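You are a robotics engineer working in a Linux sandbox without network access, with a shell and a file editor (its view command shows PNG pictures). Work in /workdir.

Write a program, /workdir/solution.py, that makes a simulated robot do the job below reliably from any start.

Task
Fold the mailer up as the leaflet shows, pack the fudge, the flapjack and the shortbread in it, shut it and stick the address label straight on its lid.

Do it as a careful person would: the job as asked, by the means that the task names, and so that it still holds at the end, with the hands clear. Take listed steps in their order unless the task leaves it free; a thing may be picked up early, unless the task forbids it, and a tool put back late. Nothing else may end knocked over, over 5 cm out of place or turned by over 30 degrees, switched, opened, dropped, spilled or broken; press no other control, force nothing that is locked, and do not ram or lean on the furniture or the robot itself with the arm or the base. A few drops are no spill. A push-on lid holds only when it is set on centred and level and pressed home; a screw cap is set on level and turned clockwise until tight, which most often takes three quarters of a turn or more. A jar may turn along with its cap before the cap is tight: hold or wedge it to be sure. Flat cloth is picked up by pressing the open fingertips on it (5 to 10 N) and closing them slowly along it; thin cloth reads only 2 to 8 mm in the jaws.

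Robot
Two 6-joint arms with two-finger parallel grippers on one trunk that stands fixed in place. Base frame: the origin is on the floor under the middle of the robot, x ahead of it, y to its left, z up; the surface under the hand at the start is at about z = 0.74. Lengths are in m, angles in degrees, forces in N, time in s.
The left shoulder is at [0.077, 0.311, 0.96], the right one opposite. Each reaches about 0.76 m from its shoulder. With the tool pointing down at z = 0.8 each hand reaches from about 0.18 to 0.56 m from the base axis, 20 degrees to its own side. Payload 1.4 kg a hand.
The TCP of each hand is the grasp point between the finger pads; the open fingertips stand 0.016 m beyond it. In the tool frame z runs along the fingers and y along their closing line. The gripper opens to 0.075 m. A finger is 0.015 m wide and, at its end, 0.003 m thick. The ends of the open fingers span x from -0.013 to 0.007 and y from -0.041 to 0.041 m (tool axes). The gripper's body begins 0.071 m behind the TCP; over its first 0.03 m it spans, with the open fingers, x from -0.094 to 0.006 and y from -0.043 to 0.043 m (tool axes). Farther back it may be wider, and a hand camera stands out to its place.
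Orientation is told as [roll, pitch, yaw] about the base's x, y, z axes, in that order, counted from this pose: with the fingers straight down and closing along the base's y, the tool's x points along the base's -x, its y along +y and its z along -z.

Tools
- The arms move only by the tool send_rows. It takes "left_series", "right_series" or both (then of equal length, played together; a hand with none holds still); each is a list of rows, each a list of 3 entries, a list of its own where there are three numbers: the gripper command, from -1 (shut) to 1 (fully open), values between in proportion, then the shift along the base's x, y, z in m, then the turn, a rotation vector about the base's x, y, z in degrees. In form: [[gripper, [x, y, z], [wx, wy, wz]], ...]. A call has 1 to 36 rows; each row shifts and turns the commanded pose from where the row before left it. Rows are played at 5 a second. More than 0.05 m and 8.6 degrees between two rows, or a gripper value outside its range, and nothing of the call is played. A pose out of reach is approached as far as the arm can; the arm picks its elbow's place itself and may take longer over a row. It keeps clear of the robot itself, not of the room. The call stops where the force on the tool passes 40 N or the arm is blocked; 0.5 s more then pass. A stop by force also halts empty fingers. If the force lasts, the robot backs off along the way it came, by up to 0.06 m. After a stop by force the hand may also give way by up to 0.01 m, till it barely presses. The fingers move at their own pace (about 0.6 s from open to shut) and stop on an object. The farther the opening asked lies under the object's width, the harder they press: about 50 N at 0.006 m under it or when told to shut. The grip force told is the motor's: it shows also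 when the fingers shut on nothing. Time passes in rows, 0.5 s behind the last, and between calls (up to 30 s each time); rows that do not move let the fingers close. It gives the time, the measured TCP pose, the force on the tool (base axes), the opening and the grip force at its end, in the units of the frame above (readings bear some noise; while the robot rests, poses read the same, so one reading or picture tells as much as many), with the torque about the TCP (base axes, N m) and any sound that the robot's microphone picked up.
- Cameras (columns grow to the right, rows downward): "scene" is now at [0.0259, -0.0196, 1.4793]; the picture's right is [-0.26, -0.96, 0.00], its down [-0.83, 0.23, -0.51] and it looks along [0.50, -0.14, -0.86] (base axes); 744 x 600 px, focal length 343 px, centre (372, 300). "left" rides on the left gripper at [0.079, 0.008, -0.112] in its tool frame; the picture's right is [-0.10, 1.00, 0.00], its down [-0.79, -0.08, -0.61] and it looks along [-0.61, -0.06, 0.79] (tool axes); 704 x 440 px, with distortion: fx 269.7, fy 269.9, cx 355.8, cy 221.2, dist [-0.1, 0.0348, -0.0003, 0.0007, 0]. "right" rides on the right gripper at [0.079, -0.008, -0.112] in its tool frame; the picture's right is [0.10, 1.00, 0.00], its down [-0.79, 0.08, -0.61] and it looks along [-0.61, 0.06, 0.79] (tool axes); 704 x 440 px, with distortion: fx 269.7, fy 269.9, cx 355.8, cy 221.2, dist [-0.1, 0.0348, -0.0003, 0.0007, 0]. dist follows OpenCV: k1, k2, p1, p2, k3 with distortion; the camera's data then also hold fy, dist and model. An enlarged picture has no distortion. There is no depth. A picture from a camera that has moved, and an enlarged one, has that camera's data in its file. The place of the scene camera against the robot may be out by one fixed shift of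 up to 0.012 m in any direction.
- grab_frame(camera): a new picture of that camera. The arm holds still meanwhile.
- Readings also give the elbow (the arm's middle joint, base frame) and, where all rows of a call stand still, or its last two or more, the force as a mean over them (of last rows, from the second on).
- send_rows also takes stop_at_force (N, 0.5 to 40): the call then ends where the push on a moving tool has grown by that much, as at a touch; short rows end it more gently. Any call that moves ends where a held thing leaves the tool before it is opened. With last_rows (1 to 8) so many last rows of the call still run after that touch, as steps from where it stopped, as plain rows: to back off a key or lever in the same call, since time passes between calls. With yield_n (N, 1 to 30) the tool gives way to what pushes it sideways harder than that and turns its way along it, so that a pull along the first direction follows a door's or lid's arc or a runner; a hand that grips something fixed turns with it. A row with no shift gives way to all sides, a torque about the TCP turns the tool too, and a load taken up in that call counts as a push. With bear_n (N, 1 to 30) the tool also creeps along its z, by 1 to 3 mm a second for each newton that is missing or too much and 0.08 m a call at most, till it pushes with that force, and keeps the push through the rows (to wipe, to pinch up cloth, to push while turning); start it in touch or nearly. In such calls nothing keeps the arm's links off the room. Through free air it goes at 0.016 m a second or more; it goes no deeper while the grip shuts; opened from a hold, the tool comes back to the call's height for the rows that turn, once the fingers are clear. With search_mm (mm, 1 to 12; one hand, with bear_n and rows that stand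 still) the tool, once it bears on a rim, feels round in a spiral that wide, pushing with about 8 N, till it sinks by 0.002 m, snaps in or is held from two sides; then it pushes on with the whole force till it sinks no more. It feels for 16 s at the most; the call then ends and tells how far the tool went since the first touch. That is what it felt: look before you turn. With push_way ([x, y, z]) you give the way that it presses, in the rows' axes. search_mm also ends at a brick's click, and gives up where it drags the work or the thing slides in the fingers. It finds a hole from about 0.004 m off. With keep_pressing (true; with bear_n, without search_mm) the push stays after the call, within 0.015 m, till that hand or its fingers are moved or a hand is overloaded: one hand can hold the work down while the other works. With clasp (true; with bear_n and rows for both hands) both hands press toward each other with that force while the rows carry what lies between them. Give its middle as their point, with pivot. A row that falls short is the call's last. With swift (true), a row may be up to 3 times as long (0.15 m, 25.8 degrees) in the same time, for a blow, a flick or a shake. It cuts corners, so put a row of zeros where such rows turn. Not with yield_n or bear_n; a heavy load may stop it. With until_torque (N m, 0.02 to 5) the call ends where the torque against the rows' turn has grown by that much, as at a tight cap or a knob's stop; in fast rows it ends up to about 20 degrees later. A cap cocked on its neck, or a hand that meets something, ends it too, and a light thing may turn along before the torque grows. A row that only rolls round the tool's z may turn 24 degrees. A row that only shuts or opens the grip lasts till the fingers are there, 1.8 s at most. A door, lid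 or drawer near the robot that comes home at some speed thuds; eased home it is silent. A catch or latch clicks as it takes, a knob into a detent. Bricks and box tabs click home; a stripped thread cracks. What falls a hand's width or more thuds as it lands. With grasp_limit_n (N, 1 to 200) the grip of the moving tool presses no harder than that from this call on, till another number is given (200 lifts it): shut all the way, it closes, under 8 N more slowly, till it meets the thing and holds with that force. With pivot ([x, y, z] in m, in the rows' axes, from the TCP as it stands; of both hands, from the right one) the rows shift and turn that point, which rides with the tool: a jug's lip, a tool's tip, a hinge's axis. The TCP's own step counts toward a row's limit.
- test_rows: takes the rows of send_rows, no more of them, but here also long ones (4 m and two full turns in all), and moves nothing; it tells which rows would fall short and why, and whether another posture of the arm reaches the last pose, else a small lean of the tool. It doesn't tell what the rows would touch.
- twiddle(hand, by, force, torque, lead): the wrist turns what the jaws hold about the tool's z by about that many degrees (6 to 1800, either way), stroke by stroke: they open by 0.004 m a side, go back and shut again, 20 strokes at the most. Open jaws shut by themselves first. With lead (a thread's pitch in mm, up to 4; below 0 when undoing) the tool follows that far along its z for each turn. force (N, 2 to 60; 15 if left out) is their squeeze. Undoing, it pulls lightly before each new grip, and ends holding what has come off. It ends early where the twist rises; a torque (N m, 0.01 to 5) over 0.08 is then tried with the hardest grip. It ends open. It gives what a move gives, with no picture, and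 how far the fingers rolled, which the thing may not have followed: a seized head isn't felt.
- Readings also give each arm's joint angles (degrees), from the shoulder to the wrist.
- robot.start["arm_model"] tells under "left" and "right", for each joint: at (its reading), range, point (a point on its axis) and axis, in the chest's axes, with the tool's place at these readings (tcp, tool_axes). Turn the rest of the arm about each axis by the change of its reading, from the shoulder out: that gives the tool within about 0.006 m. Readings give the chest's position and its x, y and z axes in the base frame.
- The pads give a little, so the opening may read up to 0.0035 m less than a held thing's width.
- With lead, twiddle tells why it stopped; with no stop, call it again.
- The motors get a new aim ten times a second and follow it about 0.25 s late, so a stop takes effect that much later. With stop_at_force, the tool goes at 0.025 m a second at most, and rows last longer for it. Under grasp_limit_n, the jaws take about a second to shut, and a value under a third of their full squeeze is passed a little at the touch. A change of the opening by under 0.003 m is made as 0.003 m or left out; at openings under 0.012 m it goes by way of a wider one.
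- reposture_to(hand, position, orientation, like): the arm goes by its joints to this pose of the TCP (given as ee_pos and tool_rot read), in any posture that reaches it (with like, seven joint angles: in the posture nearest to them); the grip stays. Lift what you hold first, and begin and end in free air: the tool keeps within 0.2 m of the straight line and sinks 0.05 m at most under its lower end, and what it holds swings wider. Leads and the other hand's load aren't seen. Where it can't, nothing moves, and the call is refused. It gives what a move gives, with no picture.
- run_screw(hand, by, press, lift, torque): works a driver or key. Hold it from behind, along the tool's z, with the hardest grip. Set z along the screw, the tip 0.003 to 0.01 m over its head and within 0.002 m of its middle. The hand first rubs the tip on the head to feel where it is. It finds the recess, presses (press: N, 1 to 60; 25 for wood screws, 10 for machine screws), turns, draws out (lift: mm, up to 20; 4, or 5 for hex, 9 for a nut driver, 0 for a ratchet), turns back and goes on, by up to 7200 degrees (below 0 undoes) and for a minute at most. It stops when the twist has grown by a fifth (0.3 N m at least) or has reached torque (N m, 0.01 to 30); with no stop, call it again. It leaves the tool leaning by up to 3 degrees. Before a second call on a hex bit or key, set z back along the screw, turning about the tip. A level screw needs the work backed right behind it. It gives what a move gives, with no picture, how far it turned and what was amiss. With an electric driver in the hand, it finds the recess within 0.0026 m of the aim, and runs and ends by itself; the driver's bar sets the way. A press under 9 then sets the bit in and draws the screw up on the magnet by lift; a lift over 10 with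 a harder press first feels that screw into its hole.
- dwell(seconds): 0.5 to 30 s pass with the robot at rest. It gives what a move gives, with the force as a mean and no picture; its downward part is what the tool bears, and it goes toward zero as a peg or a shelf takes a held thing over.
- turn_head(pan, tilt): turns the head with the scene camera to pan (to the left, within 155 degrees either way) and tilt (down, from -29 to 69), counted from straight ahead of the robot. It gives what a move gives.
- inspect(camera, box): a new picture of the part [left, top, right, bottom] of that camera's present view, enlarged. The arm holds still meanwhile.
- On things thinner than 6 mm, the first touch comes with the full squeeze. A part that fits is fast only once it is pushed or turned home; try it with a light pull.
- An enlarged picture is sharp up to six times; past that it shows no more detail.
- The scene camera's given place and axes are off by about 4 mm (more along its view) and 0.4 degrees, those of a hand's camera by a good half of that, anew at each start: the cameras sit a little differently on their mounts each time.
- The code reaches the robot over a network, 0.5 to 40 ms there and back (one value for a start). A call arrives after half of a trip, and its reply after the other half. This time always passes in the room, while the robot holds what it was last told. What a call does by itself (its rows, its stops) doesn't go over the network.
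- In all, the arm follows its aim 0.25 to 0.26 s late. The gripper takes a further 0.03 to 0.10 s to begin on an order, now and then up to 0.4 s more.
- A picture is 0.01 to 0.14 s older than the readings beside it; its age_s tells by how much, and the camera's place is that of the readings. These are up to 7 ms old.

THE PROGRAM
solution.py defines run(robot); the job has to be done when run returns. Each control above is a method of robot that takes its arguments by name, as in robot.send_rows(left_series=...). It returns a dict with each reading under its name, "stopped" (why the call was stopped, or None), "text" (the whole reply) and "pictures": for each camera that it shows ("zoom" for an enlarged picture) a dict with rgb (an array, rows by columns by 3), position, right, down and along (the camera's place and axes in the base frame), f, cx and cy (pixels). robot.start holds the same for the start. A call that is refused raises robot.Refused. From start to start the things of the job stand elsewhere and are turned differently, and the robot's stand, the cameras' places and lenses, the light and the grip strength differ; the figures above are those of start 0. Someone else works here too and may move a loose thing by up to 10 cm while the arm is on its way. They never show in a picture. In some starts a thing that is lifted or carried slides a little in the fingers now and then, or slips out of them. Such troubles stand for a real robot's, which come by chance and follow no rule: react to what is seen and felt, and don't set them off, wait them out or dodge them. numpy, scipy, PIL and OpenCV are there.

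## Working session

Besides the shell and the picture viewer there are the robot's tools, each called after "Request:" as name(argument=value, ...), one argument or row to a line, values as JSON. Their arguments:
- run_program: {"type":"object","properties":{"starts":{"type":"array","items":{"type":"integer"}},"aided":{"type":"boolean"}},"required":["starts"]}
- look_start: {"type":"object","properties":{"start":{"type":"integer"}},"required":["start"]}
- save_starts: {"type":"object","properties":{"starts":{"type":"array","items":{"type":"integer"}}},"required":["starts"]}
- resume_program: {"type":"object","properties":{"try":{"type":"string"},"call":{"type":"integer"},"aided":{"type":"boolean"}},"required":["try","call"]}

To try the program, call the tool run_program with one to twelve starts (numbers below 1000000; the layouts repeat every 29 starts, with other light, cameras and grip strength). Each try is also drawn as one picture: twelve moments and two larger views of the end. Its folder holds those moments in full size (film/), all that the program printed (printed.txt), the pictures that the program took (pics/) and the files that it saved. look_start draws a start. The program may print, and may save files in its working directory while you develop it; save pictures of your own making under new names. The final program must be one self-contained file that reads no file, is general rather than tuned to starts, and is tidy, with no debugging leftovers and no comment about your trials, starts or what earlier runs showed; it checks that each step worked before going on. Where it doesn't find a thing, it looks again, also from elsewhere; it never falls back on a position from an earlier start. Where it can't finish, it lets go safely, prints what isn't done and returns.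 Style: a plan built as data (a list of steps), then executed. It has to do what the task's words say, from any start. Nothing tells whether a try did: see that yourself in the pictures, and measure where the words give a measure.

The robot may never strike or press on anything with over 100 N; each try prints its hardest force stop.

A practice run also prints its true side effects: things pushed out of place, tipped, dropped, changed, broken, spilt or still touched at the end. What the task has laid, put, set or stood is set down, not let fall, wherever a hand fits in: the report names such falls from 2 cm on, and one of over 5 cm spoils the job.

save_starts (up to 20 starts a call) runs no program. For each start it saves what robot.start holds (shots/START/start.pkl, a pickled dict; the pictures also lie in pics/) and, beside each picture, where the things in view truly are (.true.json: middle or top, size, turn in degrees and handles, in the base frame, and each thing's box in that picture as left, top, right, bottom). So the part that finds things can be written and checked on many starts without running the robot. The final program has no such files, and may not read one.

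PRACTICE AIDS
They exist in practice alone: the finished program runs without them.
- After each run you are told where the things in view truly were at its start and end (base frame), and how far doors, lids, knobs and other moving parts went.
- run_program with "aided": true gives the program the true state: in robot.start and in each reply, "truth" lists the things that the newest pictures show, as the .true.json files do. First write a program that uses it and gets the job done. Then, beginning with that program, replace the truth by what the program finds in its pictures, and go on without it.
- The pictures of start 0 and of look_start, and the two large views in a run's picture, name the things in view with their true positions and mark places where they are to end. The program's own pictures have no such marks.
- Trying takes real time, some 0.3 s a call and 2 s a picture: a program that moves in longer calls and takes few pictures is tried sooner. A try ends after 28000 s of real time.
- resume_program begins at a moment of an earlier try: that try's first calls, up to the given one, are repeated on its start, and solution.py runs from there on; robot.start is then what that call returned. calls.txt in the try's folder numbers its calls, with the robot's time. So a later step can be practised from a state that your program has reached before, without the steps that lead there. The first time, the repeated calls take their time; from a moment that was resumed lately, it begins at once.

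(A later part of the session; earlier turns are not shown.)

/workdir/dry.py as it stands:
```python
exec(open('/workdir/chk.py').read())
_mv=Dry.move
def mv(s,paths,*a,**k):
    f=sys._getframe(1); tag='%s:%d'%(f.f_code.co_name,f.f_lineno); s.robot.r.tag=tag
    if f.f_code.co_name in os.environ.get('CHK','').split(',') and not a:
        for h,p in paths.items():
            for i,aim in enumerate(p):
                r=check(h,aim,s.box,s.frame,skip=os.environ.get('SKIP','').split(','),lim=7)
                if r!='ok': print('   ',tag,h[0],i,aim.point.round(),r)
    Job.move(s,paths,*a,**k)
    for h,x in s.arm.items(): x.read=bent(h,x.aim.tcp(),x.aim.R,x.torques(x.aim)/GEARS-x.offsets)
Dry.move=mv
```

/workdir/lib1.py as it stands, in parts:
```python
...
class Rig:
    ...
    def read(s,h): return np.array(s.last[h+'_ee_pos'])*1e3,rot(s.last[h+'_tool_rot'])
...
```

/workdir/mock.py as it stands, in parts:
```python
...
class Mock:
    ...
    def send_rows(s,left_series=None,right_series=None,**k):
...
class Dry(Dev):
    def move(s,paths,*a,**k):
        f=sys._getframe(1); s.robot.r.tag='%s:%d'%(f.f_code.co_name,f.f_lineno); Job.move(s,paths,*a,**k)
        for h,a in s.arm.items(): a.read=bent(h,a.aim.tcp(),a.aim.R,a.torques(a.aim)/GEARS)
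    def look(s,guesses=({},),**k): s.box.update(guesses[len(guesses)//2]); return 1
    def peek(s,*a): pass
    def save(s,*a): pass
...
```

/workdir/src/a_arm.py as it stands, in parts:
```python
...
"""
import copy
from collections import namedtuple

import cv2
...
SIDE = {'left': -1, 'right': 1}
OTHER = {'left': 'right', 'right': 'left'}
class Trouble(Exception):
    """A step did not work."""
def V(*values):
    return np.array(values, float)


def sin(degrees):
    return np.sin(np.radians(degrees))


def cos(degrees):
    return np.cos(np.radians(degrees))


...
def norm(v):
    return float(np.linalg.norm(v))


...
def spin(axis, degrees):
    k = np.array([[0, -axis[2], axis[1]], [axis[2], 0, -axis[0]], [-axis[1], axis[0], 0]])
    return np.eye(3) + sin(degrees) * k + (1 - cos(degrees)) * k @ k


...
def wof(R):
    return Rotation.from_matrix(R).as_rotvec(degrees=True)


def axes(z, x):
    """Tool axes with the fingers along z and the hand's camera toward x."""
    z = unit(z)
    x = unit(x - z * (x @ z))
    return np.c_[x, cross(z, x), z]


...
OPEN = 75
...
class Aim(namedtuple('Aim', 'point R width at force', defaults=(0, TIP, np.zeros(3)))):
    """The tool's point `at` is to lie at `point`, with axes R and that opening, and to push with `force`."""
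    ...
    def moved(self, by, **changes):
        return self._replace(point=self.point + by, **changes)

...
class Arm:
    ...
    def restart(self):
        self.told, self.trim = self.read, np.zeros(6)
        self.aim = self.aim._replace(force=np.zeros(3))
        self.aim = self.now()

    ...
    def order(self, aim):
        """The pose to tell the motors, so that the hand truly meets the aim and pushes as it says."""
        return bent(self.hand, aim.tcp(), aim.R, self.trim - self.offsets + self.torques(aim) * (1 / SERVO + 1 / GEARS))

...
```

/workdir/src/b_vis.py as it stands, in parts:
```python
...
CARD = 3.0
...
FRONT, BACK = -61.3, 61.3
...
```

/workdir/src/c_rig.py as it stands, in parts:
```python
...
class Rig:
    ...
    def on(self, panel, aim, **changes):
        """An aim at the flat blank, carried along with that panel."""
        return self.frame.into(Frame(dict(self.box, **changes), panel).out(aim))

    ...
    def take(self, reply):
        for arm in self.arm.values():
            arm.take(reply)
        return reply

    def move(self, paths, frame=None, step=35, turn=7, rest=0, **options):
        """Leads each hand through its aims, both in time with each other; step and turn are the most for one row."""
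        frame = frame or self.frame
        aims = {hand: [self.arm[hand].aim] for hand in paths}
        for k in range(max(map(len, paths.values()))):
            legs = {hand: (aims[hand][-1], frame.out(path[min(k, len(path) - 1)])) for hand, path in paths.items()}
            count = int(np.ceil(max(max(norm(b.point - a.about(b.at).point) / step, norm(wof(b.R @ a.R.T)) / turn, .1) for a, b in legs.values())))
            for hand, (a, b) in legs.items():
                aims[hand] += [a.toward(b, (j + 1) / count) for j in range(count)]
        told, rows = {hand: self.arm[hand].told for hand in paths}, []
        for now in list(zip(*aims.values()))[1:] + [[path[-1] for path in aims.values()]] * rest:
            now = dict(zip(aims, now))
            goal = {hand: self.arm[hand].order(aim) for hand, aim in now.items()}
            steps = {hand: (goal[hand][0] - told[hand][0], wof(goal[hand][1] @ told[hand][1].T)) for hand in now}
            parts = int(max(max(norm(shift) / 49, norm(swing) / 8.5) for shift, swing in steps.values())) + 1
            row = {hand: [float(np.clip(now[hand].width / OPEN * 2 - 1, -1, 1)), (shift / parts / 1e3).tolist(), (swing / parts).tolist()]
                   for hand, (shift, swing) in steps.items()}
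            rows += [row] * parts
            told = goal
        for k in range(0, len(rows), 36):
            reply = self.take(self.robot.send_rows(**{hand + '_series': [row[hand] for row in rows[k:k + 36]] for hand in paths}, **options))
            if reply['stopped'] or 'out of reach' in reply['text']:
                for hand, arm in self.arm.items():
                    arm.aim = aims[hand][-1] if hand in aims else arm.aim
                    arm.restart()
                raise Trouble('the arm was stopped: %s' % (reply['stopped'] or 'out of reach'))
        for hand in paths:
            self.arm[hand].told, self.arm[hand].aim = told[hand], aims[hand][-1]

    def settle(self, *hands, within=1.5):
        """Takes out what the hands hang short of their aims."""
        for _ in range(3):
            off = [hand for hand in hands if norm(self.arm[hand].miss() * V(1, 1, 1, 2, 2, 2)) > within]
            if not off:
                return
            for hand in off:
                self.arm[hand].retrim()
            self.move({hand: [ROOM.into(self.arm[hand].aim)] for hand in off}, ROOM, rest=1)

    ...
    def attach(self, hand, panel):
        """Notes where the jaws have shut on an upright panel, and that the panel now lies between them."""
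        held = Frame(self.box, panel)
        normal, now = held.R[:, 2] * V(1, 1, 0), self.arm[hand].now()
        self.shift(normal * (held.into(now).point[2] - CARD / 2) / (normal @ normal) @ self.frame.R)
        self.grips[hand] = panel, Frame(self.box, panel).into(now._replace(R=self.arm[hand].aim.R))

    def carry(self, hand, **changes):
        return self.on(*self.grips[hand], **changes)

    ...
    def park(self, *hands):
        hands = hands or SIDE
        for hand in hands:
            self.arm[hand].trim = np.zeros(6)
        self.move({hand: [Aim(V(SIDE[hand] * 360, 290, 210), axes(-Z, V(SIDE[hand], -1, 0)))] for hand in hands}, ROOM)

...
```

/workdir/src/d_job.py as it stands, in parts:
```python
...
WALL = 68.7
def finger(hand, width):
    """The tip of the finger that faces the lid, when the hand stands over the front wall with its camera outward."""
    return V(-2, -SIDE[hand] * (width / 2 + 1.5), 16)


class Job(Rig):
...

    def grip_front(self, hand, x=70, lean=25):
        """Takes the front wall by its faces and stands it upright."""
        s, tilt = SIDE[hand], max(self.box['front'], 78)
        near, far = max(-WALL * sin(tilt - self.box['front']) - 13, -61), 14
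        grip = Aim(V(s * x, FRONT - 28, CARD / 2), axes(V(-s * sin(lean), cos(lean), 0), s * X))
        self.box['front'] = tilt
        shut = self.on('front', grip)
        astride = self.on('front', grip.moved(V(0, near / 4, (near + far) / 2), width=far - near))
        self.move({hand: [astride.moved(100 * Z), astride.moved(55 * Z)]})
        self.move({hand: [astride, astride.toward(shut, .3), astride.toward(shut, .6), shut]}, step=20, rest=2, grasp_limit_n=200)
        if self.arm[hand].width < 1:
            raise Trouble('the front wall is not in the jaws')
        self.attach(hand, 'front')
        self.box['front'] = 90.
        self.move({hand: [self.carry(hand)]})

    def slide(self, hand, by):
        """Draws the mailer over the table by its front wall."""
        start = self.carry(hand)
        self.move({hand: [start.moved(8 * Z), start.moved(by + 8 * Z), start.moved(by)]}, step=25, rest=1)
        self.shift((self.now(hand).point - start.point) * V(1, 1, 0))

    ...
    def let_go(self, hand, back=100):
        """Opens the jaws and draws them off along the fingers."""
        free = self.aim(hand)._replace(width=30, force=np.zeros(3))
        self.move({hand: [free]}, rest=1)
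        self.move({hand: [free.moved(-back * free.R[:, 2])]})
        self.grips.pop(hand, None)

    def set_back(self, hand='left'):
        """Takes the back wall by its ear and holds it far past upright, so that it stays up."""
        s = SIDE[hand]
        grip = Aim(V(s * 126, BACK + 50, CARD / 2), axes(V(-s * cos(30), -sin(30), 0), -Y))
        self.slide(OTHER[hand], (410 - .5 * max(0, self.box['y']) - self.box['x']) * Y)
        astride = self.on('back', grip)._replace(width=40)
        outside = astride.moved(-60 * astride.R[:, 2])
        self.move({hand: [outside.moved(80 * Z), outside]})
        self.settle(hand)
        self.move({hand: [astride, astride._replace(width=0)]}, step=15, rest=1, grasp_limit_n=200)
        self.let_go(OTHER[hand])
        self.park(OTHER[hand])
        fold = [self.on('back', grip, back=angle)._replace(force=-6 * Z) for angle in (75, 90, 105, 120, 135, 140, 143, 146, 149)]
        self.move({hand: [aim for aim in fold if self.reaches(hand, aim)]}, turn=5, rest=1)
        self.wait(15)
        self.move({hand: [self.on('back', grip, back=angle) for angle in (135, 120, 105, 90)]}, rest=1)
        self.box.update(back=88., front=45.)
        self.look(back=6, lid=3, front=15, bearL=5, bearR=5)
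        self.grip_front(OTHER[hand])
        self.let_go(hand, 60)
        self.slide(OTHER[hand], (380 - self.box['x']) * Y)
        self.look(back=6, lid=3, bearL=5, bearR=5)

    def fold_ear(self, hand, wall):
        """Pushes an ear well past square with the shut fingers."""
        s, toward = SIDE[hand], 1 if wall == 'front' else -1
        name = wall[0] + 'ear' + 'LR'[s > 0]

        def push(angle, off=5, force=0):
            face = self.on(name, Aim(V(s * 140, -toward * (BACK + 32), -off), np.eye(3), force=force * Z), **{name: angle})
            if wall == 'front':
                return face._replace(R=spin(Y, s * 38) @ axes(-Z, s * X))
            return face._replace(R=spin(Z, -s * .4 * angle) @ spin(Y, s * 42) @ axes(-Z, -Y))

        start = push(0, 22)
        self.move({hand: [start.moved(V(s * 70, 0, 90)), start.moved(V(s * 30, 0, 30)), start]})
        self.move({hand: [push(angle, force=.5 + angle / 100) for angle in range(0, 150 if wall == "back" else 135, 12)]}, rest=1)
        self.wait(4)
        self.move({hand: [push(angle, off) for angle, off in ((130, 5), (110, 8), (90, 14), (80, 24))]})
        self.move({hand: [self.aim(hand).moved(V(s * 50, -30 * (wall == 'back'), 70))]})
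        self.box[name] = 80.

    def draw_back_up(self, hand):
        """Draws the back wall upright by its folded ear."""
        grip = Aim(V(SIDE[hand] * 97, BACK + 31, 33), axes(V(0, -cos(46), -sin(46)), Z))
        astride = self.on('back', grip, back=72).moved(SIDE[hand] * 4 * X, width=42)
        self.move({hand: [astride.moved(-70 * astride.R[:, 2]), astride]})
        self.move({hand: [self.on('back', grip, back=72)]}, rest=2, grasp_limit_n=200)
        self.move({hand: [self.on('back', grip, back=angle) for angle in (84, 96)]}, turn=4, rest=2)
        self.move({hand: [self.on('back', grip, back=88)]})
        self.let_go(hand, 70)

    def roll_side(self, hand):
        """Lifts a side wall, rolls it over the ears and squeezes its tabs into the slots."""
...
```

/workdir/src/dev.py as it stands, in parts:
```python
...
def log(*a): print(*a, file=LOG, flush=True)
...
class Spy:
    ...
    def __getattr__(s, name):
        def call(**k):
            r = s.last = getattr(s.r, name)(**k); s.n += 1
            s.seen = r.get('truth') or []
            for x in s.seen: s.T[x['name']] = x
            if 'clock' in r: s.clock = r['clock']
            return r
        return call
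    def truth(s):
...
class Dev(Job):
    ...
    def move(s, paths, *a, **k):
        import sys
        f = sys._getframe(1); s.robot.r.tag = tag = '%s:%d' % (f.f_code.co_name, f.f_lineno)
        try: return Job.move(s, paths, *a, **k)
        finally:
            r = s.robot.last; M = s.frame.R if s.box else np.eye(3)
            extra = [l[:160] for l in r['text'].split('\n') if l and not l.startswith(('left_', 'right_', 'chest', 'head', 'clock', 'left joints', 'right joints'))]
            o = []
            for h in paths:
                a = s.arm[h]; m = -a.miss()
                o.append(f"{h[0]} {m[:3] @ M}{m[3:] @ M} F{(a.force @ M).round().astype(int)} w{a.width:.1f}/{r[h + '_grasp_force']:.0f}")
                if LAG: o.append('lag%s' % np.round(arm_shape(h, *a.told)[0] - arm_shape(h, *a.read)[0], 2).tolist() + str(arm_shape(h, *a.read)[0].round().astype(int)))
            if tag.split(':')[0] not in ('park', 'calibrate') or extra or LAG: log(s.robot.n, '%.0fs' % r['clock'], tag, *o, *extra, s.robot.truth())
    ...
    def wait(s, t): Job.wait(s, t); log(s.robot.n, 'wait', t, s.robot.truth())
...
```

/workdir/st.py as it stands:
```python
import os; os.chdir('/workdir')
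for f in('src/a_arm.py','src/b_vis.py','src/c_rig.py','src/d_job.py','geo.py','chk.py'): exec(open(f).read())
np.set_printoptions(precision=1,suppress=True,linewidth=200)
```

```bash
cd /workdir && python3 - <<'E'
s=open('src/c_rig.py').read()
a=s.index("        told, rows = {hand: self.arm"); b=s.index("    def settle")
s=s[:a]+'''        queue = [dict(zip(aims, now)) for now in zip(*aims.values())][1:]
        queue += queue[-1:] * rest
        while queue:
            rows, done = self.rows(queue)
            reply = self.take(self.robot.send_rows(**{hand + '_series': [row[hand] for row in rows] for hand in queue[0]}, **options))
            stop = reply['stopped'] or ('out of reach' in reply['text'] and 'out of reach')
            if stop:
                row = re.search(r'row (\\d+)', reply['text'])
                done = done[:int(row.group(1)) if row else 1]
            for hand, arm in self.arm.items():
                arm.aim = queue[done[-1]].get(hand, arm.aim)
                arm.told = arm.read if stop else arm.order(arm.aim) if hand in queue[0] else arm.told
            queue = queue[done[-1] + 1:]
            if stop and 'left the tool' not in stop:
                for arm in self.arm.values():
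                    arm.restart()
                raise Trouble('the arm was stopped: ' + stop)

    def rows(self, queue):
        """The rows of one call that lead through the first aims of the queue, and the aim that each row leads to."""
        told, rows, done = {hand: self.arm[hand].told for hand in queue[0]}, [], []
        for k, aims in enumerate(queue):
            goal = {hand: self.arm[hand].order(aim) for hand, aim in aims.items()}
            steps = {hand: (goal[hand][0] - told[hand][0], wof(goal[hand][1] @ told[hand][1].T)) for hand in aims}
            parts = int(max(max(norm(shift) / 49, norm(swing) / 8.5) for shift, swing in steps.values())) + 1
            if len(rows) + parts > 36:
                break
            rows += [{hand: [float(np.clip(aims[hand].width / OPEN * 2 - 1, -1, 1)), (shift / parts / 1e3).tolist(), (swing / parts).tolist()]
                      for hand, (shift, swing) in steps.items()}] * parts
            done += [k] * parts
            told = goal
        return rows, done

'''+s[b:]
open('src/c_rig.py','w').write(s)
s=open('src/a_arm.py').read()
s=s.replace("import copy\n","import copy\nimport re\n")
open('src/a_arm.py','w').write(s)
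s=open('src/dev.py').read()
s=s.replace("            if 'clock' in r: s.clock = r['clock']\n","            if 'clock' in r: s.clock = r['clock']\n            if r.get('stopped'): log(s.n, '  STOP', r['stopped'][:70])\n")
s=s.replace("'head', 'clock',","'head', 'stopped', 'clock',")
open('src/dev.py','w').write(s)
E
./mk 037 ears && python3 mock.py
```

```text
resume 037_start11 103
y0 None 18s
   roll_side:830 {'gap': 18}
```

Request:
resume_program(
  try="037_start11",
  call=103,
  aided=true,
)

```text
start 11: the program ran to its end; ended at 210 s after 17 calls; force stops 0; side effects: bakes box front is still touched; bakes box left inner is still touched; picture: runs/040_start11/film.png
truly, at the start (base frame, m): mailer middle [0.342, -0.106, 0.741], turned -85.0 degrees; fudge middle [0.335, 0.254, 0.756], turned -86.0 degrees; mailer inside top [0.346, -0.106, 0.743], turned -85.0 degrees; flapjack middle [0.422, 0.264, 0.756], turned -83.0 degrees; shortbread middle [0.508, 0.275, 0.756], turned -80.0 degrees; address label middle [0.362, -0.491, 0.815], turned -59.0 degrees; orange t-shirt middle [0.321, 0.461, 0.751], its own corners (two of the hem, then the upper outer ends) [[0.44, 0.485, 0.753], [0.438, 0.42, 0.749], [0.352, 0.391, 0.749], [0.353, 0.534, 0.751]], the middle of its top edge [0.446, 0.464, 0.748], 27% lying open; mailer front wall middle [0.246, -0.114, 0.741], turned to 0.0 degrees (shut 90.0, open 0.0); mailer right front ear middle [0.257, -0.236, 0.741], turned to -0.0 degrees (shut 90.0, open 0.0); mailer right outer wall middle [0.352, -0.239, 0.741], turned to 0.0 degrees (shut 90.0, open 0.0); mailer right wall top middle [0.355, -0.277, 0.741], turned to 0.0 degrees (shut 90.0, open 0.0); mailer back wall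 middle [0.438, -0.099, 0.741], turned to -0.0 degrees (shut 90.0, open 0.0); mailer right back ear middle [0.446, -0.221, 0.741], turned to 0.0 degrees (shut 90.0, open 0.0); mailer right inner wall middle [0.358, -0.314, 0.741], turned to 0.0 degrees (shut 90.0, open 0.0); mailer left front ear middle [0.237, 0.008, 0.741], turned to -0.0 degrees (shut 90.0, open 0.0); mailer left outer wall middle [0.331, 0.026, 0.741], turned to 0.0 degrees (shut 90.0, open 0.0)
truly, at the end (base frame, m): mailer middle [0.405, -0.101, 0.742], turned -86.0 degrees; fudge middle [0.335, 0.254, 0.756], turned -86.0 degrees; mailer inside top [0.409, -0.1, 0.744], turned -86.0 degrees; flapjack middle [0.422, 0.264, 0.756], turned -83.0 degrees; shortbread middle [0.508, 0.275, 0.756], turned -80.0 degrees; address label middle [0.362, -0.491, 0.815], turned -59.0 degrees; mailer right front ear middle [0.351, -0.227, 0.775], turned to 0.0 degrees (shut 90.0, open 0.0); mailer left inner wall middle [0.398, 0.002, 0.818], turned to 72.8 degrees (shut 90.0, open 0.0); mailer left front ear middle [0.364, -0.007, 0.777], turned to 86.7 degrees (shut 90.0, open 0.0); mailer left wall top middle [0.396, 0.034, 0.805], turned to 31.8 degrees (shut 90.0, open 0.0); mailer front wall middle [0.343, -0.105, 0.777], turned to 88.8 degrees (shut 90.0, open 0.0); mailer left outer wall middle [0.397, 0.016, 0.772], turned to 57.3 degrees (shut 90.0, open 0.0); mailer right outer wall middle [0.414, -0.233, 0.742], turned to 0.4 degrees (shut 90.0, open 0.0); mailer left back ear middle [0.438, 0.001, 0.78], turned to 81.5 degrees (shut 90.0, open 0.0); mailer right wall top middle [0.417, -0.271, 0.742], turned to 1.2 degrees (shut 90.0, open 0.0); mailer left lid wing middle [0.479, 0.017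, 0.87], turned to 1.3 degrees (shut 90.0, open 0.0)
truly, parts that move: mailer front wall turns from 90 (shut) to 0 (open) degrees: 0 at the start, 0 to 89.2 on the way, 88.8 at the end; mailer right front ear turns from 90 (shut) to 0 (open) degrees: -0 at the start, -0 to -0 on the way, 0 at the end; mailer right outer wall turns from 90 (shut) to 0 (open) degrees: 0 at the start, 0 to 2.2 on the way, 0.4 at the end; mailer right wall top turns from 90 (shut) to 0 (open) degrees: 0 at the start, 0 to 2.7 on the way, 1.2 at the end; mailer back wall turns from 90 (shut) to 0 (open) degrees: -0 at the start, -0 to 81 on the way, 81 at the end; mailer right back ear turns from 90 (shut) to 0 (open) degrees: 0 at the start, -1 to 0 on the way, -1 at the end; mailer right inner wall turns from 90 (shut) to 0 (open) degrees: 0 at the start, 0 to 0.2 on the way, 0.2 at the end; mailer left front ear turns from 90 (shut) to 0 (open) degrees: -0 at the start, -0 to 90 on the way, 86.7 at the end
```

```bash
cd /workdir && ./lg 14 260
```

```text
/workdir/runs/040_start11
108 199s roll_side:827 l [ 3.5 -3.7 -2.4][-0.7 -0.9 -0.4] F[-2  0  4] w62.4/0 r [-1.7  3.6  2.9][0.7 0.6 0.7] F[2 0 0] w2.6/53 M(407 -101 1|-86 t0) topL=60 fearL=90 innerL=47 outerL=90 front=88 bearL=97 back=78
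109   zoom M(407 -101 1|-86 t0) topL=60 fearL=90 innerL=47 outerL=90 front=88 bearL=97 back=78
110   STOP stopped in row 5 (left hand): the held thing left the tool; the comman
110 201s roll_side:830 l [-1.6 -4.1  6.4][-1.2  0.1 -0.3] F[0 1 1] w39.3/0 r [1.  1.3 2.2][0.1 0.3 0.3] F[1 0 0] w2.6/53 M(405 -102 1|-86 t0) fearL=89 innerL=81 topL=52 outerL=88 front=89 bearL=89 back=78
111   zoom M(405 -102 1|-86 t0) fearL=89 innerL=81 topL=52 outerL=88 front=89 bearL=89 back=78
112 203s roll_side:832 l [ 6.2 -6.1 16. ][-1.4 -1.6  0.2] F[-6  1 15] w23.1/19 M(405 -104 1|-86 t0) fearL=90 innerL=109 topL=46 outerL=90 bearL=90 front=89 back=79
113   zoom M(405 -104 1|-86 t0) fearL=90 innerL=109 topL=46 outerL=90 bearL=90 front=89 back=79
114 205s roll_side:834 l [ 5.9 -6.  15.4][-1.2 -1.6 -0.3] F[-5  0 10] w9.1/48 M(405 -105 1|-86 t0) fearL=90 innerL=125 topL=52 outerL=90 bearL=90 front=89
115   zoom M(405 -105 1|-86 t0) fearL=90 innerL=125 topL=52 outerL=90 bearL=90 front=89
116 206s roll_side:836 l [ 5.7 -4.4 14.6][-1.  -1.8 -0.3] F[ 1  0 20] w8.6/47 r [1.3 1.4 2.2][ 0.2  0.3 -0. ] F[3 3 3] w2.6/54 M(405 -105 1|-86 t0) fearL=90 innerL=124 topL=54 outerL=90 bearL=90 front=89
117 207s roll_side:837 l [ 4.3 -2.9 15.6][-0.9 -1.6 -0.2] F[6 3 7] w8.6/46 M(405 -105 1|-86 t0) fearL=90 innerL=124 topL=55 outerL=90 bearL=90 front=89
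118 209s let_go:752 l [ 7.4 -2.4 18.2][-1.  -2.2 -0.4] F[1 0 1] w30.4/1 M(405 -102 1|-86 t0) fearL=90 innerL=110 topL=43 outerL=89 bearL=89 front=89 back=81
119 210s let_go:753 l [ 1.4 -2.6 -9.5][-0.6 -0.4  0.1] F[-5 -4  0] w30.7/0 M(405 -101 1|-86 t0) innerL=73 fearL=87 topL=32 front=89 outerL=57 bearL=82
120   zoom M(405 -101 1|-86 t0) innerL=73 fearL=87 topL=32 front=89 outerL=57 bearL=82
136_zoom.png 139_zoom.png 142_zoom.png 145_zoom.png 147_zoom.png 149_zoom.png 154_zoom.png 
```

```bash
cd /workdir; python3 - <<'E'
s=open('src/d_job.py').read()
a=s.index("    def set_back"); b=s.index("    def fold_ear")
s=s[:a]+'''    def set_back(self, hand='left'):
        """Takes the back wall far past upright by its ear, and has the other hand press it nearly flat, so that it stays up."""
        s, other = SIDE[hand], OTHER[hand]
        grip = Aim(V(s * 126, BACK + 50, CARD / 2), axes(V(-s * cos(30), -sin(30), 0), -Y))

        def press(angle, force):
            aim = self.on('back', Aim(V(-s * 30, BACK + 54, -1), np.eye(3), force=force * Z), back=angle)
            return aim._replace(R=spin(Y, -s * 15) @ axes(-Z, -s * X), force=aim.force - force / 2 * Z)

        self.slide(other, (400 - .4 * max(0, self.box['y']) - self.box['x']) * Y)
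        astride = self.on('back', grip)._replace(width=40)
        outside = astride.moved(-60 * astride.R[:, 2])
        self.move({hand: [outside.moved(80 * Z), outside]})
        self.settle(hand)
        self.move({hand: [astride, astride._replace(width=0)]}, step=15, rest=1, grasp_limit_n=200)
        self.let_go(other)
        self.park(other)
        held = self.on('back', grip, back=138)
        self.move({hand: [self.on('back', grip, back=angle)._replace(force=-7 * Z) for angle in (75, 90, 105, 120, 138)]}, turn=5)
        self.move({other: [press(135, 0).moved(V(-s * 150, 0, 150)), press(135, 0).moved(100 * Z), press(135, 0).moved(15 * Z)]})
        self.move({other: [press(135, 0), press(138, 5)], hand: [held]}, step=8, rest=1)
        self.let_go(hand, 50)
        self.move({other: [press(angle, 6) for angle in (146, 154, 162)]}, step=6, rest=1)
        self.peek()
        self.wait(12)
        self.move({other: [press(angle, force) for angle, force in ((154, 5), (146, 4), (138, 3))]}, step=6, rest=1)
        self.move({hand: [held.moved(-50 * held.R[:, 2], width=40), held._replace(width=40), held]}, step=15, rest=1)
        self.move({other: [press(138, 0), press(138, 0).moved(100 * Z), press(138, 0).moved(V(-s * 150, 0, 150))]})
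        self.park(other)
        self.move({hand: [self.on('back', grip, back=angle) for angle in (120, 105, 92)]}, rest=1)
        self.box.update(back=90., front=40.)
        self.look(back=6, lid=3, front=15, bearL=5, bearR=5)
        self.grip_front(other)
        self.let_go(hand, 60)
        self.slide(other, (380 - self.box['x']) * Y)
        self.look(back=6, lid=3, bearL=5, bearR=5)

'''+s[b:]
s=s.replace("astride = self.on('back', grip, back=72).moved","astride = self.on('back', grip, back=78).moved").replace("[self.on('back', grip, back=72)]","[self.on('back', grip, back=78)]")
open('src/d_job.py','w').write(s)
E
cat > e.py <<'E'
def main(g):
    g.set_back(); g.save('back2')
    g.fold_ear('left','back'); g.draw_back_up('left'); g.fold_ear('left','front'); g.park('left')
    g.look(back=6); g.save('ears')
    g.roll_side('left')
E
./mk 032 back && python3 mock.py -138 -60 -15 90
```

```text
resume 032_start11 68
y0 -138.0 91s
y0 -60.0 90s
   set_back:768 {'l j4': -9, 'l reach': 6}
   roll_side:844 {'gap': 17}
y0 -15.0 90s
   set_back:768 {'l j4': -25, 'l reach': -1}
   set_back:770 {'l j4': 1}
   roll_side:844 {'gap': 16}
y0 90.0 92s
   set_back:768 {'l j4': -31, 'l reach': 8}
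   set_back:770 {'l j4': -11}
   let_go:752 {'l j6': 5}
   let_go:753 {'l j6': -26}
   set_back:774 {'l j6': 7}
   set_back:776 {'l j6': 5}
   set_back:782 {'l j6': -26}
   set_back:785 {'l j6': 5}
   fold_ear:805 {'l j6': 5}
   roll_side:844 {'gap': 17}
y0 None 91s
   let_go:753 {'l j4': 4}
   set_back:782 {'l j4': 4}
```

Request:
resume_program(
  try="032_start11",
  call=68,
  aided=true,
)

```text
start 11: the program ran to its end; ended at 158 s after 24 calls; force stops 1, the hardest at 40 N; side effects: bakes box front is still touched; bakes box left back ear is still touched; picture: runs/041_start11/film.png
truly, at the start (base frame, m): mailer middle [0.342, -0.106, 0.741], turned -85.0 degrees; fudge middle [0.335, 0.254, 0.756], turned -86.0 degrees; mailer inside top [0.346, -0.106, 0.743], turned -85.0 degrees; flapjack middle [0.422, 0.264, 0.756], turned -83.0 degrees; shortbread middle [0.508, 0.275, 0.756], turned -80.0 degrees; address label middle [0.362, -0.491, 0.815], turned -59.0 degrees; orange t-shirt middle [0.321, 0.461, 0.751], its own corners (two of the hem, then the upper outer ends) [[0.44, 0.485, 0.753], [0.438, 0.42, 0.749], [0.352, 0.391, 0.749], [0.353, 0.534, 0.751]], the middle of its top edge [0.446, 0.464, 0.748], 27% lying open; mailer front wall middle [0.246, -0.114, 0.741], turned to 0.0 degrees (shut 90.0, open 0.0); mailer right front ear middle [0.257, -0.236, 0.741], turned to -0.0 degrees (shut 90.0, open 0.0); mailer right outer wall middle [0.352, -0.239, 0.741], turned to 0.0 degrees (shut 90.0, open 0.0); mailer right wall top middle [0.355, -0.277, 0.741], turned to 0.0 degrees (shut 90.0, open 0.0); mailer back wall middle [0.438, -0.099, 0.741], turned to -0.0 degrees (shut 90.0, open 0.0); mailer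 right back ear middle [0.446, -0.221, 0.741], turned to 0.0 degrees (shut 90.0, open 0.0); mailer right inner wall middle [0.358, -0.314, 0.741], turned to 0.0 degrees (shut 90.0, open 0.0); mailer left front ear middle [0.237, 0.008, 0.741], turned to -0.0 degrees (shut 90.0, open 0.0); mailer left outer wall middle [0.331, 0.026, 0.741], turned to 0.0 degrees (shut 90.0, open 0.0)
truly, at the end (base frame, m): mailer middle [0.425, -0.093, 0.742], turned -82.0 degrees; fudge middle [0.335, 0.254, 0.756], turned -86.0 degrees; mailer inside top [0.429, -0.092, 0.744], turned -82.0 degrees; flapjack middle [0.421, 0.269, 0.756], turned -86.0 degrees; shortbread middle [0.508, 0.275, 0.756], turned -80.0 degrees; address label middle [0.362, -0.491, 0.815], turned -59.0 degrees; mailer left back ear middle [0.468, 0.036, 0.776], turned to -0.6 degrees (shut 90.0, open 0.0); mailer right front ear middle [0.37, -0.224, 0.774], turned to 0.0 degrees (shut 90.0, open 0.0); mailer front wall middle [0.354, -0.102, 0.775], turned to 72.5 degrees (shut 90.0, open 0.0); mailer left outer wall middle [0.408, 0.039, 0.743], turned to 0.4 degrees (shut 90.0, open 0.0); mailer left lid wing middle [0.462, 0.025, 0.872], turned to -1.2 degrees (shut 90.0, open 0.0); mailer left wall top middle [0.403, 0.077, 0.744], turned to 0.4 degrees (shut 90.0, open 0.0); mailer left inner wall middle [0.398, 0.114, 0.745], turned to 0.1 degrees (shut 90.0, open 0.0); mailer right outer wall middle [0.443, -0.225, 0.742], turned to 0.5 degrees (shut 90.0, open 0.0); mailer left front ear middle [0.338, 0.019, 0.775], turned to -0.0 degrees (shut 90.0, open 0.0); mailer back wall middle [0.483, -0.085, 0.777], turned to 94.5 degrees (shut 90.0, open 0.0)
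truly, parts that move: mailer front wall turns from 90 (shut) to 0 (open) degrees: 0 at the start, 0 to 87.9 on the way, 72.5 at the end; mailer right front ear turns from 90 (shut) to 0 (open) degrees: -0 at the start, -0 to -0 on the way, 0 at the end; mailer right outer wall turns from 90 (shut) to 0 (open) degrees: 0 at the start, 0 to 0.5 on the way, 0.5 at the end; mailer right wall top turns from 90 (shut) to 0 (open) degrees: 0 at the start, 0 to 0.1 on the way, 0.1 at the end; mailer back wall turns from 90 (shut) to 0 (open) degrees: -0 at the start, -0 to 143.6 on the way, 94.5 at the end; mailer right back ear turns from 90 (shut) to 0 (open) degrees: 0 at the start, -16.6 to 0.2 on the way, -6.1 at the end; mailer right inner wall turns from 90 (shut) to 0 (open) degrees: 0 at the start, 0 to 0.1 on the way, 0.1 at the end; mailer left front ear turns from 90 (shut) to 0 (open) degrees: -0 at the start, -0 to -0 on the way, -0 at the end
Trouble('the arm was stopped: stopped in row 7 (right hand): the force on the tool passed its limit at 40 N (the readings are from after the stop); the commanded pose is now the measured one')
```

```bash
cd /workdir && ./lg 200 230 | grep -v settle
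```

```text
/workdir/runs/041_start11
69 105s slide:719 r [-0.8  0.5  2.8][ 0.1 -0.1  0. ] F[ 0 -2  1] w2.1/53 M(408 -95 2|-85 t1) front=86 back=64
70 108s set_back:768 l [-0.3  1.3  4.6][0.4 0.1 0.2] F[-1 10 -1] w40.3/0 M(409 -95 2|-85 t1) front=86
73 112s set_back:770 l [ 0.6 -0.3 -0.6][ 0.2 -0.4 -0.3] F[ 0 -1  0] w2.1/53 M(408 -95 2|-85 t1) front=87 back=66
74 113s let_go:752 r [-0.2 -4.1  1.6][-0.7 -0.1  0. ] F[ 0 -1  2] w30.4/0 M(408 -95 4|-85 t3) front=68 back=67
75 114s let_go:753 r [ 0.7 -1.2 -2.9][-0.4 -0.4 -0.1] F[-2 -2 -6] w30.2/0 M(410 -97 3|-83 t1) bearL=-2 back=65 front=42
77 120s set_back:774 l [2.2 0.8 3.2][ 0.2 -0.9 -0.3] F[ 0  0 12] w2.1/53 M(411 -97 4|-84 t2) bearL=-2 outerL=2 back=137 front=42
78 124s set_back:775 r [0.8 4.4 3.9][0.4 0.3 0. ] F[0 2 4] w0.0/41 M(411 -97 4|-84 t2) bearL=-3 outerL=2 back=137 bearR=-4
79 125s set_back:776 r [ 0.3 -1.5  2.1][-0.7  0.1 -0.1] F[ 0  2 10] w0.0/41 l [ 2.3 -0.6  2.1][ 0.2 -0.6 -0.3] F[0 0 2] w2.1/53 M(406 -96 0|-86 t0) back=137 bearR=-4
80 126s let_go:752 l [ 1.8 -1.   1.6][ 0.  -0.5 -0.4] F[1 1 0] w30.2/0 M(406 -96 0|-86 t0) bearL=-4 back=138 bearR=-5
81 127s let_go:753 l [ 1.3 -1.3 -4.2][-0.5  0.1 -0.1] F[ 3  1 -4] w30.2/0 M(406 -96 0|-86 t0) back=138 bearL=-5 bearR=-5
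82 129s set_back:778 r [-0.2 13.2 10.3][ 2.5  0.5 -0.4] F[ 1 -2 13] w0.0/41 M(406 -96 0|-86 t0) back=142 bearL=-13 bearR=-13
83   zoom M(406 -96 0|-86 t0) back=142 bearL=-13 bearR=-13
84 wait 12 M(406 -96 0|-86 t0) back=144 bearL=-17 bearR=-17
85 144s set_back:781 r [ 2.1 -4.6 -3.7][-0.9 -0.7 -0.2] F[1 1 3] w0.0/41 M(397 -98 0|-88 t0) back=137 bearL=-6 bearR=-6
86 147s set_back:782 l [ 1.  -2.3 -0.3][-0.2 -0.3 -0.6] F[-1  0  2] w2.3/53 M(397 -98 1|-88 t0) back=137 bearR=-6
87 149s set_back:783 r [ 0.3  1.  -3.4][-0.5 -0.4  0.2] F[ 1 -9 -4] w0.0/41 M(398 -99 2|-87 t0) back=137 front=41
89 154s set_back:785 l [ 0.5 -2.4 -1.7][-0.1  0.4 -0.1] F[-1 -2 -4] w2.1/53 M(403 -99 3|-85 t1) back=91 front=41
90   zoom M(404 -99 3|-85 t1) back=91 front=41
   fit (397.2 -103.7|-85.5) front=38 back=91 fearR=-3 bearR=-5 q0.60 bearL~1.8
91 156s grip_front:708 r [1.7 1.1 1.7][ 0.1 -0.2 -0.5] F[2 1 5] w71.5/0 M(404 -99 3|-85 t1) front=41 back=91
92   STOP stopped in row 7 (right hand): the force on the tool passed its limit 
92 158s grip_front:709 r [0. 0. 0.][0. 0. 0.] F[0 0 0] w2.6/53 stops so far: 1, the hardest at 40 N M(425 -93 1|-82 t0) front=72 back=94
EXC [('run', 928), ('main', 933), ('set_back', 788), ('grip_front', 709), ('move', 894), ('move', 503)] Trouble('the arm was stopped: stopped in row 7 (right hand): the force on the tool passed its limit at 40 N (the readings are 
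088_zoom.png 106_zoom.png 115_zoom.png 
```

```bash
cd /workdir; python3 - <<'E'
s=open('src/d_job.py').read()
a=s.index("    def grip_front"); b=s.index("    def slide")
s=s[:a]+'''    def grip_front(self, hand, x=70, lean=25):
        """Sets one fingertip in the front crease and closes the other on the wall, which stands it upright."""
        s = SIDE[hand]
        R = spin(X, -3) @ spin(Y, s * lean) @ axes(-Z, s * X)

        def pinch(width, gap=0):
            return Aim(V(s * x, FRONT + 3 + gap, 10), R, width, finger(hand, max(width, CARD)))

        wide = min(WALL * cos(self.box['front']) + 22, OPEN)
        self.move({hand: [pinch(wide, 5).moved(120 * Z), pinch(wide, 5).moved(65 * Z)]})
        self.move({hand: [pinch(wide, 5)] + [pinch(width) for width in np.arange(wide - 12, 4, -7)] + [pinch(0)]}, step=25, rest=2, grasp_limit_n=200)
        if not 1 < self.arm[hand].width < 5:
            raise Trouble('the front wall is not in the jaws')
        self.box['front'] = 93.
        self.attach(hand, 'front')
        self.box['front'] = 90.
        self.move({hand: [self.carry(hand)]})

'''+s[b:]
s=s.replace("BACK + 54, -1), np.eye(3), force=force * Z), back=angle)","BACK + 62, -1), np.eye(3), force=force * Z), back=angle)")
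s=s.replace("force=aim.force - force / 2 * Z)","force=aim.force * V(1, .5, 1))")
s=s.replace("press(138, 5)], hand","press(138, 13)], hand").replace("[press(angle, 6) for angle in (146, 154, 162)]","[press(angle, force) for angle, force in ((146, 17), (153, 20), (160, 22))]").replace("((154, 5), (146, 4), (138, 3))","((154, 15), (146, 12), (138, 9))")
s=s.replace("""        self.box.update(back=90., front=40.)
        self.look(back=6, lid=3, front=15, bearL=5, bearR=5)
        self.grip_front(other)
        self.let_go(hand, 60)
""","""        self.let_go(hand, 60)
        self.box.update(back=88., front=40., bearR=-10.)
        self.look(back=6, lid=3, front=15, bearL=5, bearR=8)
        self.grip_front(other)
""")
open('src/d_job.py','w').write(s)
E
./mk 032 back && python3 mock.py
```

```text
resume 032_start11 68
y0 None 92s
   let_go:755 {'l j4': 4}
   set_back:784 {'l j4': 4}
   roll_side:846 {'gap': 16}
```

Request:
resume_program(
  try="032_start11",
  call=68,
  aided=true,
)

```text
start 11: the program ran to its end; ended at 225 s after 63 calls; force stops 0; side effects: bakes box front is still touched; picture: runs/042_start11/film.png
truly, at the start (base frame, m): mailer middle [0.342, -0.106, 0.741], turned -85.0 degrees; fudge middle [0.335, 0.254, 0.756], turned -86.0 degrees; mailer inside top [0.346, -0.106, 0.743], turned -85.0 degrees; flapjack middle [0.422, 0.264, 0.756], turned -83.0 degrees; shortbread middle [0.508, 0.275, 0.756], turned -80.0 degrees; address label middle [0.362, -0.491, 0.815], turned -59.0 degrees; orange t-shirt middle [0.321, 0.461, 0.751], its own corners (two of the hem, then the upper outer ends) [[0.44, 0.485, 0.753], [0.438, 0.42, 0.749], [0.352, 0.391, 0.749], [0.353, 0.534, 0.751]], the middle of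 its top edge [0.446, 0.464, 0.748], 27% lying open; mailer front wall middle [0.246, -0.114, 0.741], turned to 0.0 degrees (shut 90.0, open 0.0); mailer right front ear middle [0.257, -0.236, 0.741], turned to -0.0 degrees (shut 90.0, open 0.0); mailer right outer wall middle [0.352, -0.239, 0.741], turned to 0.0 degrees (shut 90.0, open 0.0); mailer right wall top middle [0.355, -0.277, 0.741], turned to 0.0 degrees (shut 90.0, open 0.0); mailer back wall middle [0.438, -0.099, 0.741], turned to -0.0 degrees (shut 90.0, open 0.0); mailer right back ear middle [0.446, -0.221, 0.741], turned to 0.0 degrees (shut 90.0, open 0.0); mailer right inner wall middle [0.358, -0.314, 0.741], turned to 0.0 degrees (shut 90.0, open 0.0); mailer left front ear middle [0.237, 0.008, 0.741], turned to -0.0 degrees (shut 90.0, open 0.0); mailer left outer wall middle [0.331, 0.026, 0.741], turned to 0.0 degrees (shut 90.0, open 0.0)
truly, at the end (base frame, m): mailer middle [0.397, -0.104, 0.742], turned -89.0 degrees; fudge middle [0.335, 0.254, 0.756], turned -86.0 degrees; mailer inside top [0.401, -0.104, 0.743], turned -89.0 degrees; flapjack middle [0.421, 0.271, 0.756], turned -86.0 degrees; shortbread middle [0.508, 0.275, 0.756], turned -80.0 degrees; address label middle [0.362, -0.491, 0.815], turned -59.0 degrees; mailer right front ear middle [0.338, -0.228, 0.775], turned to -0.0 degrees (shut 90.0, open 0.0); mailer left wall top middle [0.396, -0.009, 0.811], turned to 80.2 degrees (shut 90.0, open 0.0); mailer left front ear middle [0.361, -0.01, 0.775], turned to 89.5 degrees (shut 90.0, open 0.0); mailer front wall middle [0.335, -0.105, 0.776], turned to 88.9 degrees (shut 90.0, open 0.0); mailer left inner wall middle [0.396, -0.013, 0.778], turned to 99.2 degrees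 (shut 90.0, open 0.0); mailer right outer wall middle [0.4, -0.237, 0.742], turned to 0.4 degrees (shut 90.0, open 0.0); mailer left outer wall middle [0.396, -0.006, 0.776], turned to 89.6 degrees (shut 90.0, open 0.0); mailer right wall top middle [0.401, -0.275, 0.742], turned to 1.2 degrees (shut 90.0, open 0.0); mailer left lid wing middle [0.47, 0.01, 0.87], turned to -0.1 degrees (shut 90.0, open 0.0); mailer right inner wall middle [0.401, -0.312, 0.743], turned to 0.2 degrees (shut 90.0, open 0.0)
truly, parts that move: mailer front wall turns from 90 (shut) to 0 (open) degrees: 0 at the start, 0 to 91.6 on the way, 88.9 at the end; mailer right front ear turns from 90 (shut) to 0 (open) degrees: -0 at the start, -0.1 to -0 on the way, -0 at the end; mailer right outer wall turns from 90 (shut) to 0 (open) degrees: 0 at the start, 0 to 2.4 on the way, 0.4 at the end; mailer right wall top turns from 90 (shut) to 0 (open) degrees: 0 at the start, 0 to 2.2 on the way, 1.2 at the end; mailer back wall turns from 90 (shut) to 0 (open) degrees: -0 at the start, -0 to 162.3 on the way, 84.1 at the end; mailer right back ear turns from 90 (shut) to 0 (open) degrees: 0 at the start, -78.3 to 0.2 on the way, -43.5 at the end; mailer right inner wall turns from 90 (shut) to 0 (open) degrees: 0 at the start, 0 to 0.2 on the way, 0.2 at the end; mailer left front ear turns from 90 (shut) to 0 (open) degrees: -0 at the start, -0 to 139.8 on the way, 89.5 at the end
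```

```bash
cd /workdir && ./lg 200 200 | grep -v -e settle -e let_go -e zoom | tail -n +5
```

```text
76 119s set_back:776 l [1.9 0.2 3.9][ 0.4 -0.7 -0.5] F[1 3 4] w2.1/53 M(410 -97 4|-84 t2) bearL=-3 outerL=2 back=138 front=42
77 123s set_back:777 r [-0.7  1.7  3.5][0.2 0.4 0.3] F[1 0 3] w0.0/41 M(410 -97 4|-84 t2) bearL=-3 outerL=2 back=138 bearR=-4
78 124s set_back:778 r [-0.4 -1.7  0.8][-0.4  0.3  0.2] F[-1  6 10] w0.0/41 l [ 1.9 -0.2  2.2][ 0.5 -0.2 -0.5] F[1 1 3] w2.1/53 M(406 -97 0|-86 t0) back=138 bearR=-4
81 128s set_back:780 r [0.2 1.4 8.3][ 0.2 -0.3 -0.2] F[ 0  1 25] w0.0/41 M(404 -98 0|-86 t0) back=147 bearL=-23 bearR=-23
83 wait 12 M(404 -98 0|-86 t0) back=162 bearR=-78 bearL=-78 front=41
84 143s set_back:783 r [  5.  -23.3 -13.5][-4.9 -1.4 -0.2] F[-2  3  1] w0.0/41 M(395 -102 0|-89 t0) back=154 bearR=-59 bearL=-59 front=41
85 146s set_back:784 l [-0.3 -2.6 -1. ][ 0.   0.5 -0.3] F[-1 -1  2] w0.0/39 M(395 -103 0|-89 t0) bearL=-59 back=154 bearR=-59 front=41
86 148s set_back:785 r [ 0.4  0.2 -0.2][-0.1 -0.4  0.4] F[ 2 11  3] w0.0/41 M(396 -103 0|-89 t0) bearL=-44 wingL=3 back=146 lid=2 front=41
88 152s set_back:787 l [ 0.6 -1.3 -0.9][ 0.   0.2 -0.3] F[-2 -6  1] w0.0/40 M(396 -103 0|-89 t0) bearL=-44 back=101 lid=2 front=41
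   fit (385.2 -108.3|-87.9) front=41 back=74 lid=-6 fearR=-3 bearR=-6 bearL=-2 q0.46 lid~2.3 bearL~3.6 bearR~3.0
92 158s grip_front:709 r [0.6 2.6 2.2][ 0.5 -0.2 -0.4] F[1 5 2] w74.1/0 M(393 -104 0|-88 t0) bearL=-44 front=41 lid=2 back~102
93 161s grip_front:710 r [-2.2  5.2  4.8][1.1 0.4 0.3] F[ 0 -3  4] w2.1/53 M(397 -99 0|-87 t0) front=92 bearL=-44 bearR=-44
94 162s grip_front:716 r [-0.9  1.3  0.7][-0.3  0.3  0.2] F[ 0  4 -1] w2.1/53 M(399 -100 1|-88 t0) front=90 bearL=-44 bearR=-44
95 163s slide:721 r [-1.   9.6  4.9][1.9 0.5 0.3] F[1 1 2] w2.1/53 M(396 -101 3|-88 t2) front=86 bearL=-44 back=95
   fit (388.7 -105.1|-87.9) front=90 back=80 lid=-5 fearR=-3 bearR=-9 bearL=-3 q0.41 back~1.6 lid~2.5 bearL~3.6 bearR~2.6
== saved back2 at call 96 163s
97 168s fold_ear:807 l [-1.6 -2.6 -0.4][-0.6 -0.  -0.3] F[-2 -6  1] w0.0/41 M(396 -101 3|-88 t2) bearL=-44 front=86 back=95
98 171s fold_ear:808 l [-2.9  9.8  4.1][ 0.9 -0.5  1.3] F[-3 -1  1] w0.0/41 M(396 -101 3|-88 t2) bearL=-44 back=92 front=86
99 wait 4 M(396 -101 3|-88 t2) bearL=-44 back=92 front=86
100 177s fold_ear:810 l [ 0.8 -2.  -4.8][-0.2  0.3  0. ] F[ 0 -3  0] w0.0/41 M(396 -101 3|-88 t2) bearL=-44 front=86
101 178s fold_ear:811 l [ 2.1  1.1 -3.5][-0.   0.2 -0.2] F[ 3  4 -3] w0.0/41 M(396 -101 3|-88 t2) front=86 bearL=-44
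102 181s draw_back_up:818 l [ 0.1 -3.6 -3.4][-0.5  0.5 -0.2] F[-7 -5  2] w42.1/0 M(396 -101 3|-88 t2) bearL=-44 front=86 back=87
103 182s draw_back_up:819 l [ 0.5 -1.7 -2.1][-0.3  0.3 -0.3] F[-3 -1  1] w0.0/39 M(396 -101 3|-88 t2) bearL=-44 front=86 back=86
104 184s draw_back_up:820 l [-0.5 -1.  -4. ][-0.8  0.4  0.1] F[ 2  2 -1] w0.0/39 M(396 -101 3|-88 t2) bearL=-44 front=86 back=86
105 185s draw_back_up:821 l [-2.4 -3.  -7.9][-0.3  1.  -0.5] F[-4 -4 -2] w0.0/39 M(396 -101 3|-88 t2) bearL=-44 front=86 back=86
108 192s fold_ear:807 l [-1.6 -2.2 -0.8][-0.3  0.3 -0.2] F[-2 -2  3] w0.0/41 M(396 -101 3|-88 t2) front=86 back=86
109 195s fold_ear:808 l [ 0.3 -8.4 -0.7][-1.5 -0.1 -1. ] F[-3 -1  2] w0.0/41 M(397 -102 2|-89 t2) fearL=140 front=86 bearL=-44 back=86
110 wait 4 M(397 -102 2|-89 t2) fearL=140 front=86 bearL=-44 back=86
111 201s fold_ear:810 l [-1.9 -2.5 -5. ][-0.5  0.7 -0.3] F[ 3  3 -3] w0.0/41 M(397 -102 2|-89 t2) fearL=81 front=86 bearL=-44
112 202s fold_ear:811 l [-1.3 -2.6 -7.3][-0.6  0.5 -0.1] F[ 1 -3 -2] w0.0/41 M(397 -102 2|-89 t2) front=86 fearL=80
   fit (389.5 -106.6|-89.0) front=90 back=87 lid=-5 fearR=-3 bearR=-9 fearL=80 bearL=80 q0.56 
== saved ears at call 114 205s
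115 207s roll_side:832 r [3.4 2.5 1.9][ 0.9 -1.8 -0. ] F[-1 -5  4] w2.1/53 l [-3.5  0.7  1. ][0.4 0.3 0.3] F[-2 -1  3] w0.0/41 M(398 -102 12|-89 t5) front=89 outerR=2 topR=2 back=86 bearR=-44
116 209s roll_side:833 l [-2.7  2.9  1.7][0.3 0.4 0.4] F[-4 -1  3] w0.0/41 M(398 -104 11|-89 t5) front=89 outerR=2 topR=2 back=86
118 210s roll_side:835 l [-3.5  1.3 -3.3][0.1 1.  0.3] F[-1  1 -8] w0.0/41 r [0.5 1.4 2.1][0.5 0.3 0.3] F[3 0 2] w2.1/53 M(397 -100 1|-89 t1) innerL=8 topL=9 front=88 outerL=16 fearL=80 back=87
119 214s roll_side:843 l [ 3.1 -6.5 -8.2][-1.  -0.6 -0.7] F[-1  1  3] w62.4/0 r [-0.4  1.6  1.8][0.7 0.3 0.6] F[ 3 -2  1] w2.1/53 M(397 -99 1|-88 t1) fearL=89 topL=99 innerL=11 outerL=88 front=88 bear
121   STOP stopped in row 5 (left hand): the held thing left the tool; the comman
121 216s roll_side:846 l [-4.6 -6.2 -0.2][-1.3  0.8  0.2] F[0 0 0] w39.0/0 r [1.4 0.9 0.9][ 0.6 -0.2  0.8] F[1 0 0] w2.1/53 M(396 -100 1|-88 t0) fearL=90 innerL=38 topL=99 outerL=89 front=89 bearL=-62
123 219s roll_side:848 l [ 3.4 -9.4  2.9][-2.  -0.6  0.4] F[-5  2  7] w21.8/15 M(396 -103 1|-89 t0) fearL=90 innerL=71 outerL=89 topL=93 front=89 bearL=-62 back=84
125 220s roll_side:850 l [ 8.7 -8.4  3.4][-2.3 -2.7  0. ] F[-8 -1  7] w17.4/46 M(396 -105 1|-89 t0) fearL=90 innerL=88 outerL=89 topL=81 front=89 bearL=-61 back=84
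127 221s roll_side:852 l [ 8.5 -7.2  2.5][-2.1 -2.7  0. ] F[-3 -3 14] w16.6/42 r [4.3 0.6 0.4][ 0.2 -0.6  0.3] F[4 0 0] w2.1/53 M(396 -105 0|-89 t0) fearL=90 innerL=91 outerL=89 topL=79 front=89 bearL
128 223s roll_side:853 l [ 4.  -5.5  3.6][-1.8 -1.2 -0.3] F[-2 -1  3] w8.6/53 M(397 -104 1|-89 t0) fearL=90 innerL=104 outerL=90 topL=76 front=89 bearL=-64 back=84
```

```bash
cd /workdir; ./lg 8 420 | cut -c1-30,100-420; grep -i -E "click|sound" runs/042_start11/*.txt | head -5 | cut -c1-250
```

```text
/workdir/runs/042_start11
124   zoom M(396 -103 1|-89 t0
125 220s roll_side:850 l [ 8.7 fearL=90 innerL=88 outerL=89 topL=81 front=89 bearL=-61 back=84
126   zoom M(396 -105 1|-89 t0
127 221s roll_side:852 l [ 8.5 -0.6  0.3] F[4 0 0] w2.1/53 M(396 -105 0|-89 t0) fearL=90 innerL=91 outerL=89 topL=79 front=89 bearL=-60 back=84
128 223s roll_side:853 l [ 4. fearL=90 innerL=104 outerL=90 topL=76 front=89 bearL=-64 back=84
129 224s let_go:754 l [ 4.6 -1rL=90 innerL=100 outerL=90 topL=80 front=89 bearL=-64 back=84
130 225s let_go:755 l [ 3.5 -0L=80 fearL=90 front=89 innerL=99 outerL=90
131   zoom M(397 -104 1|-89 t0
088_zoom.png 105_zoom.png 116_.png 155_zoom.png 157_zoom.png 162_zoom.png 
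```

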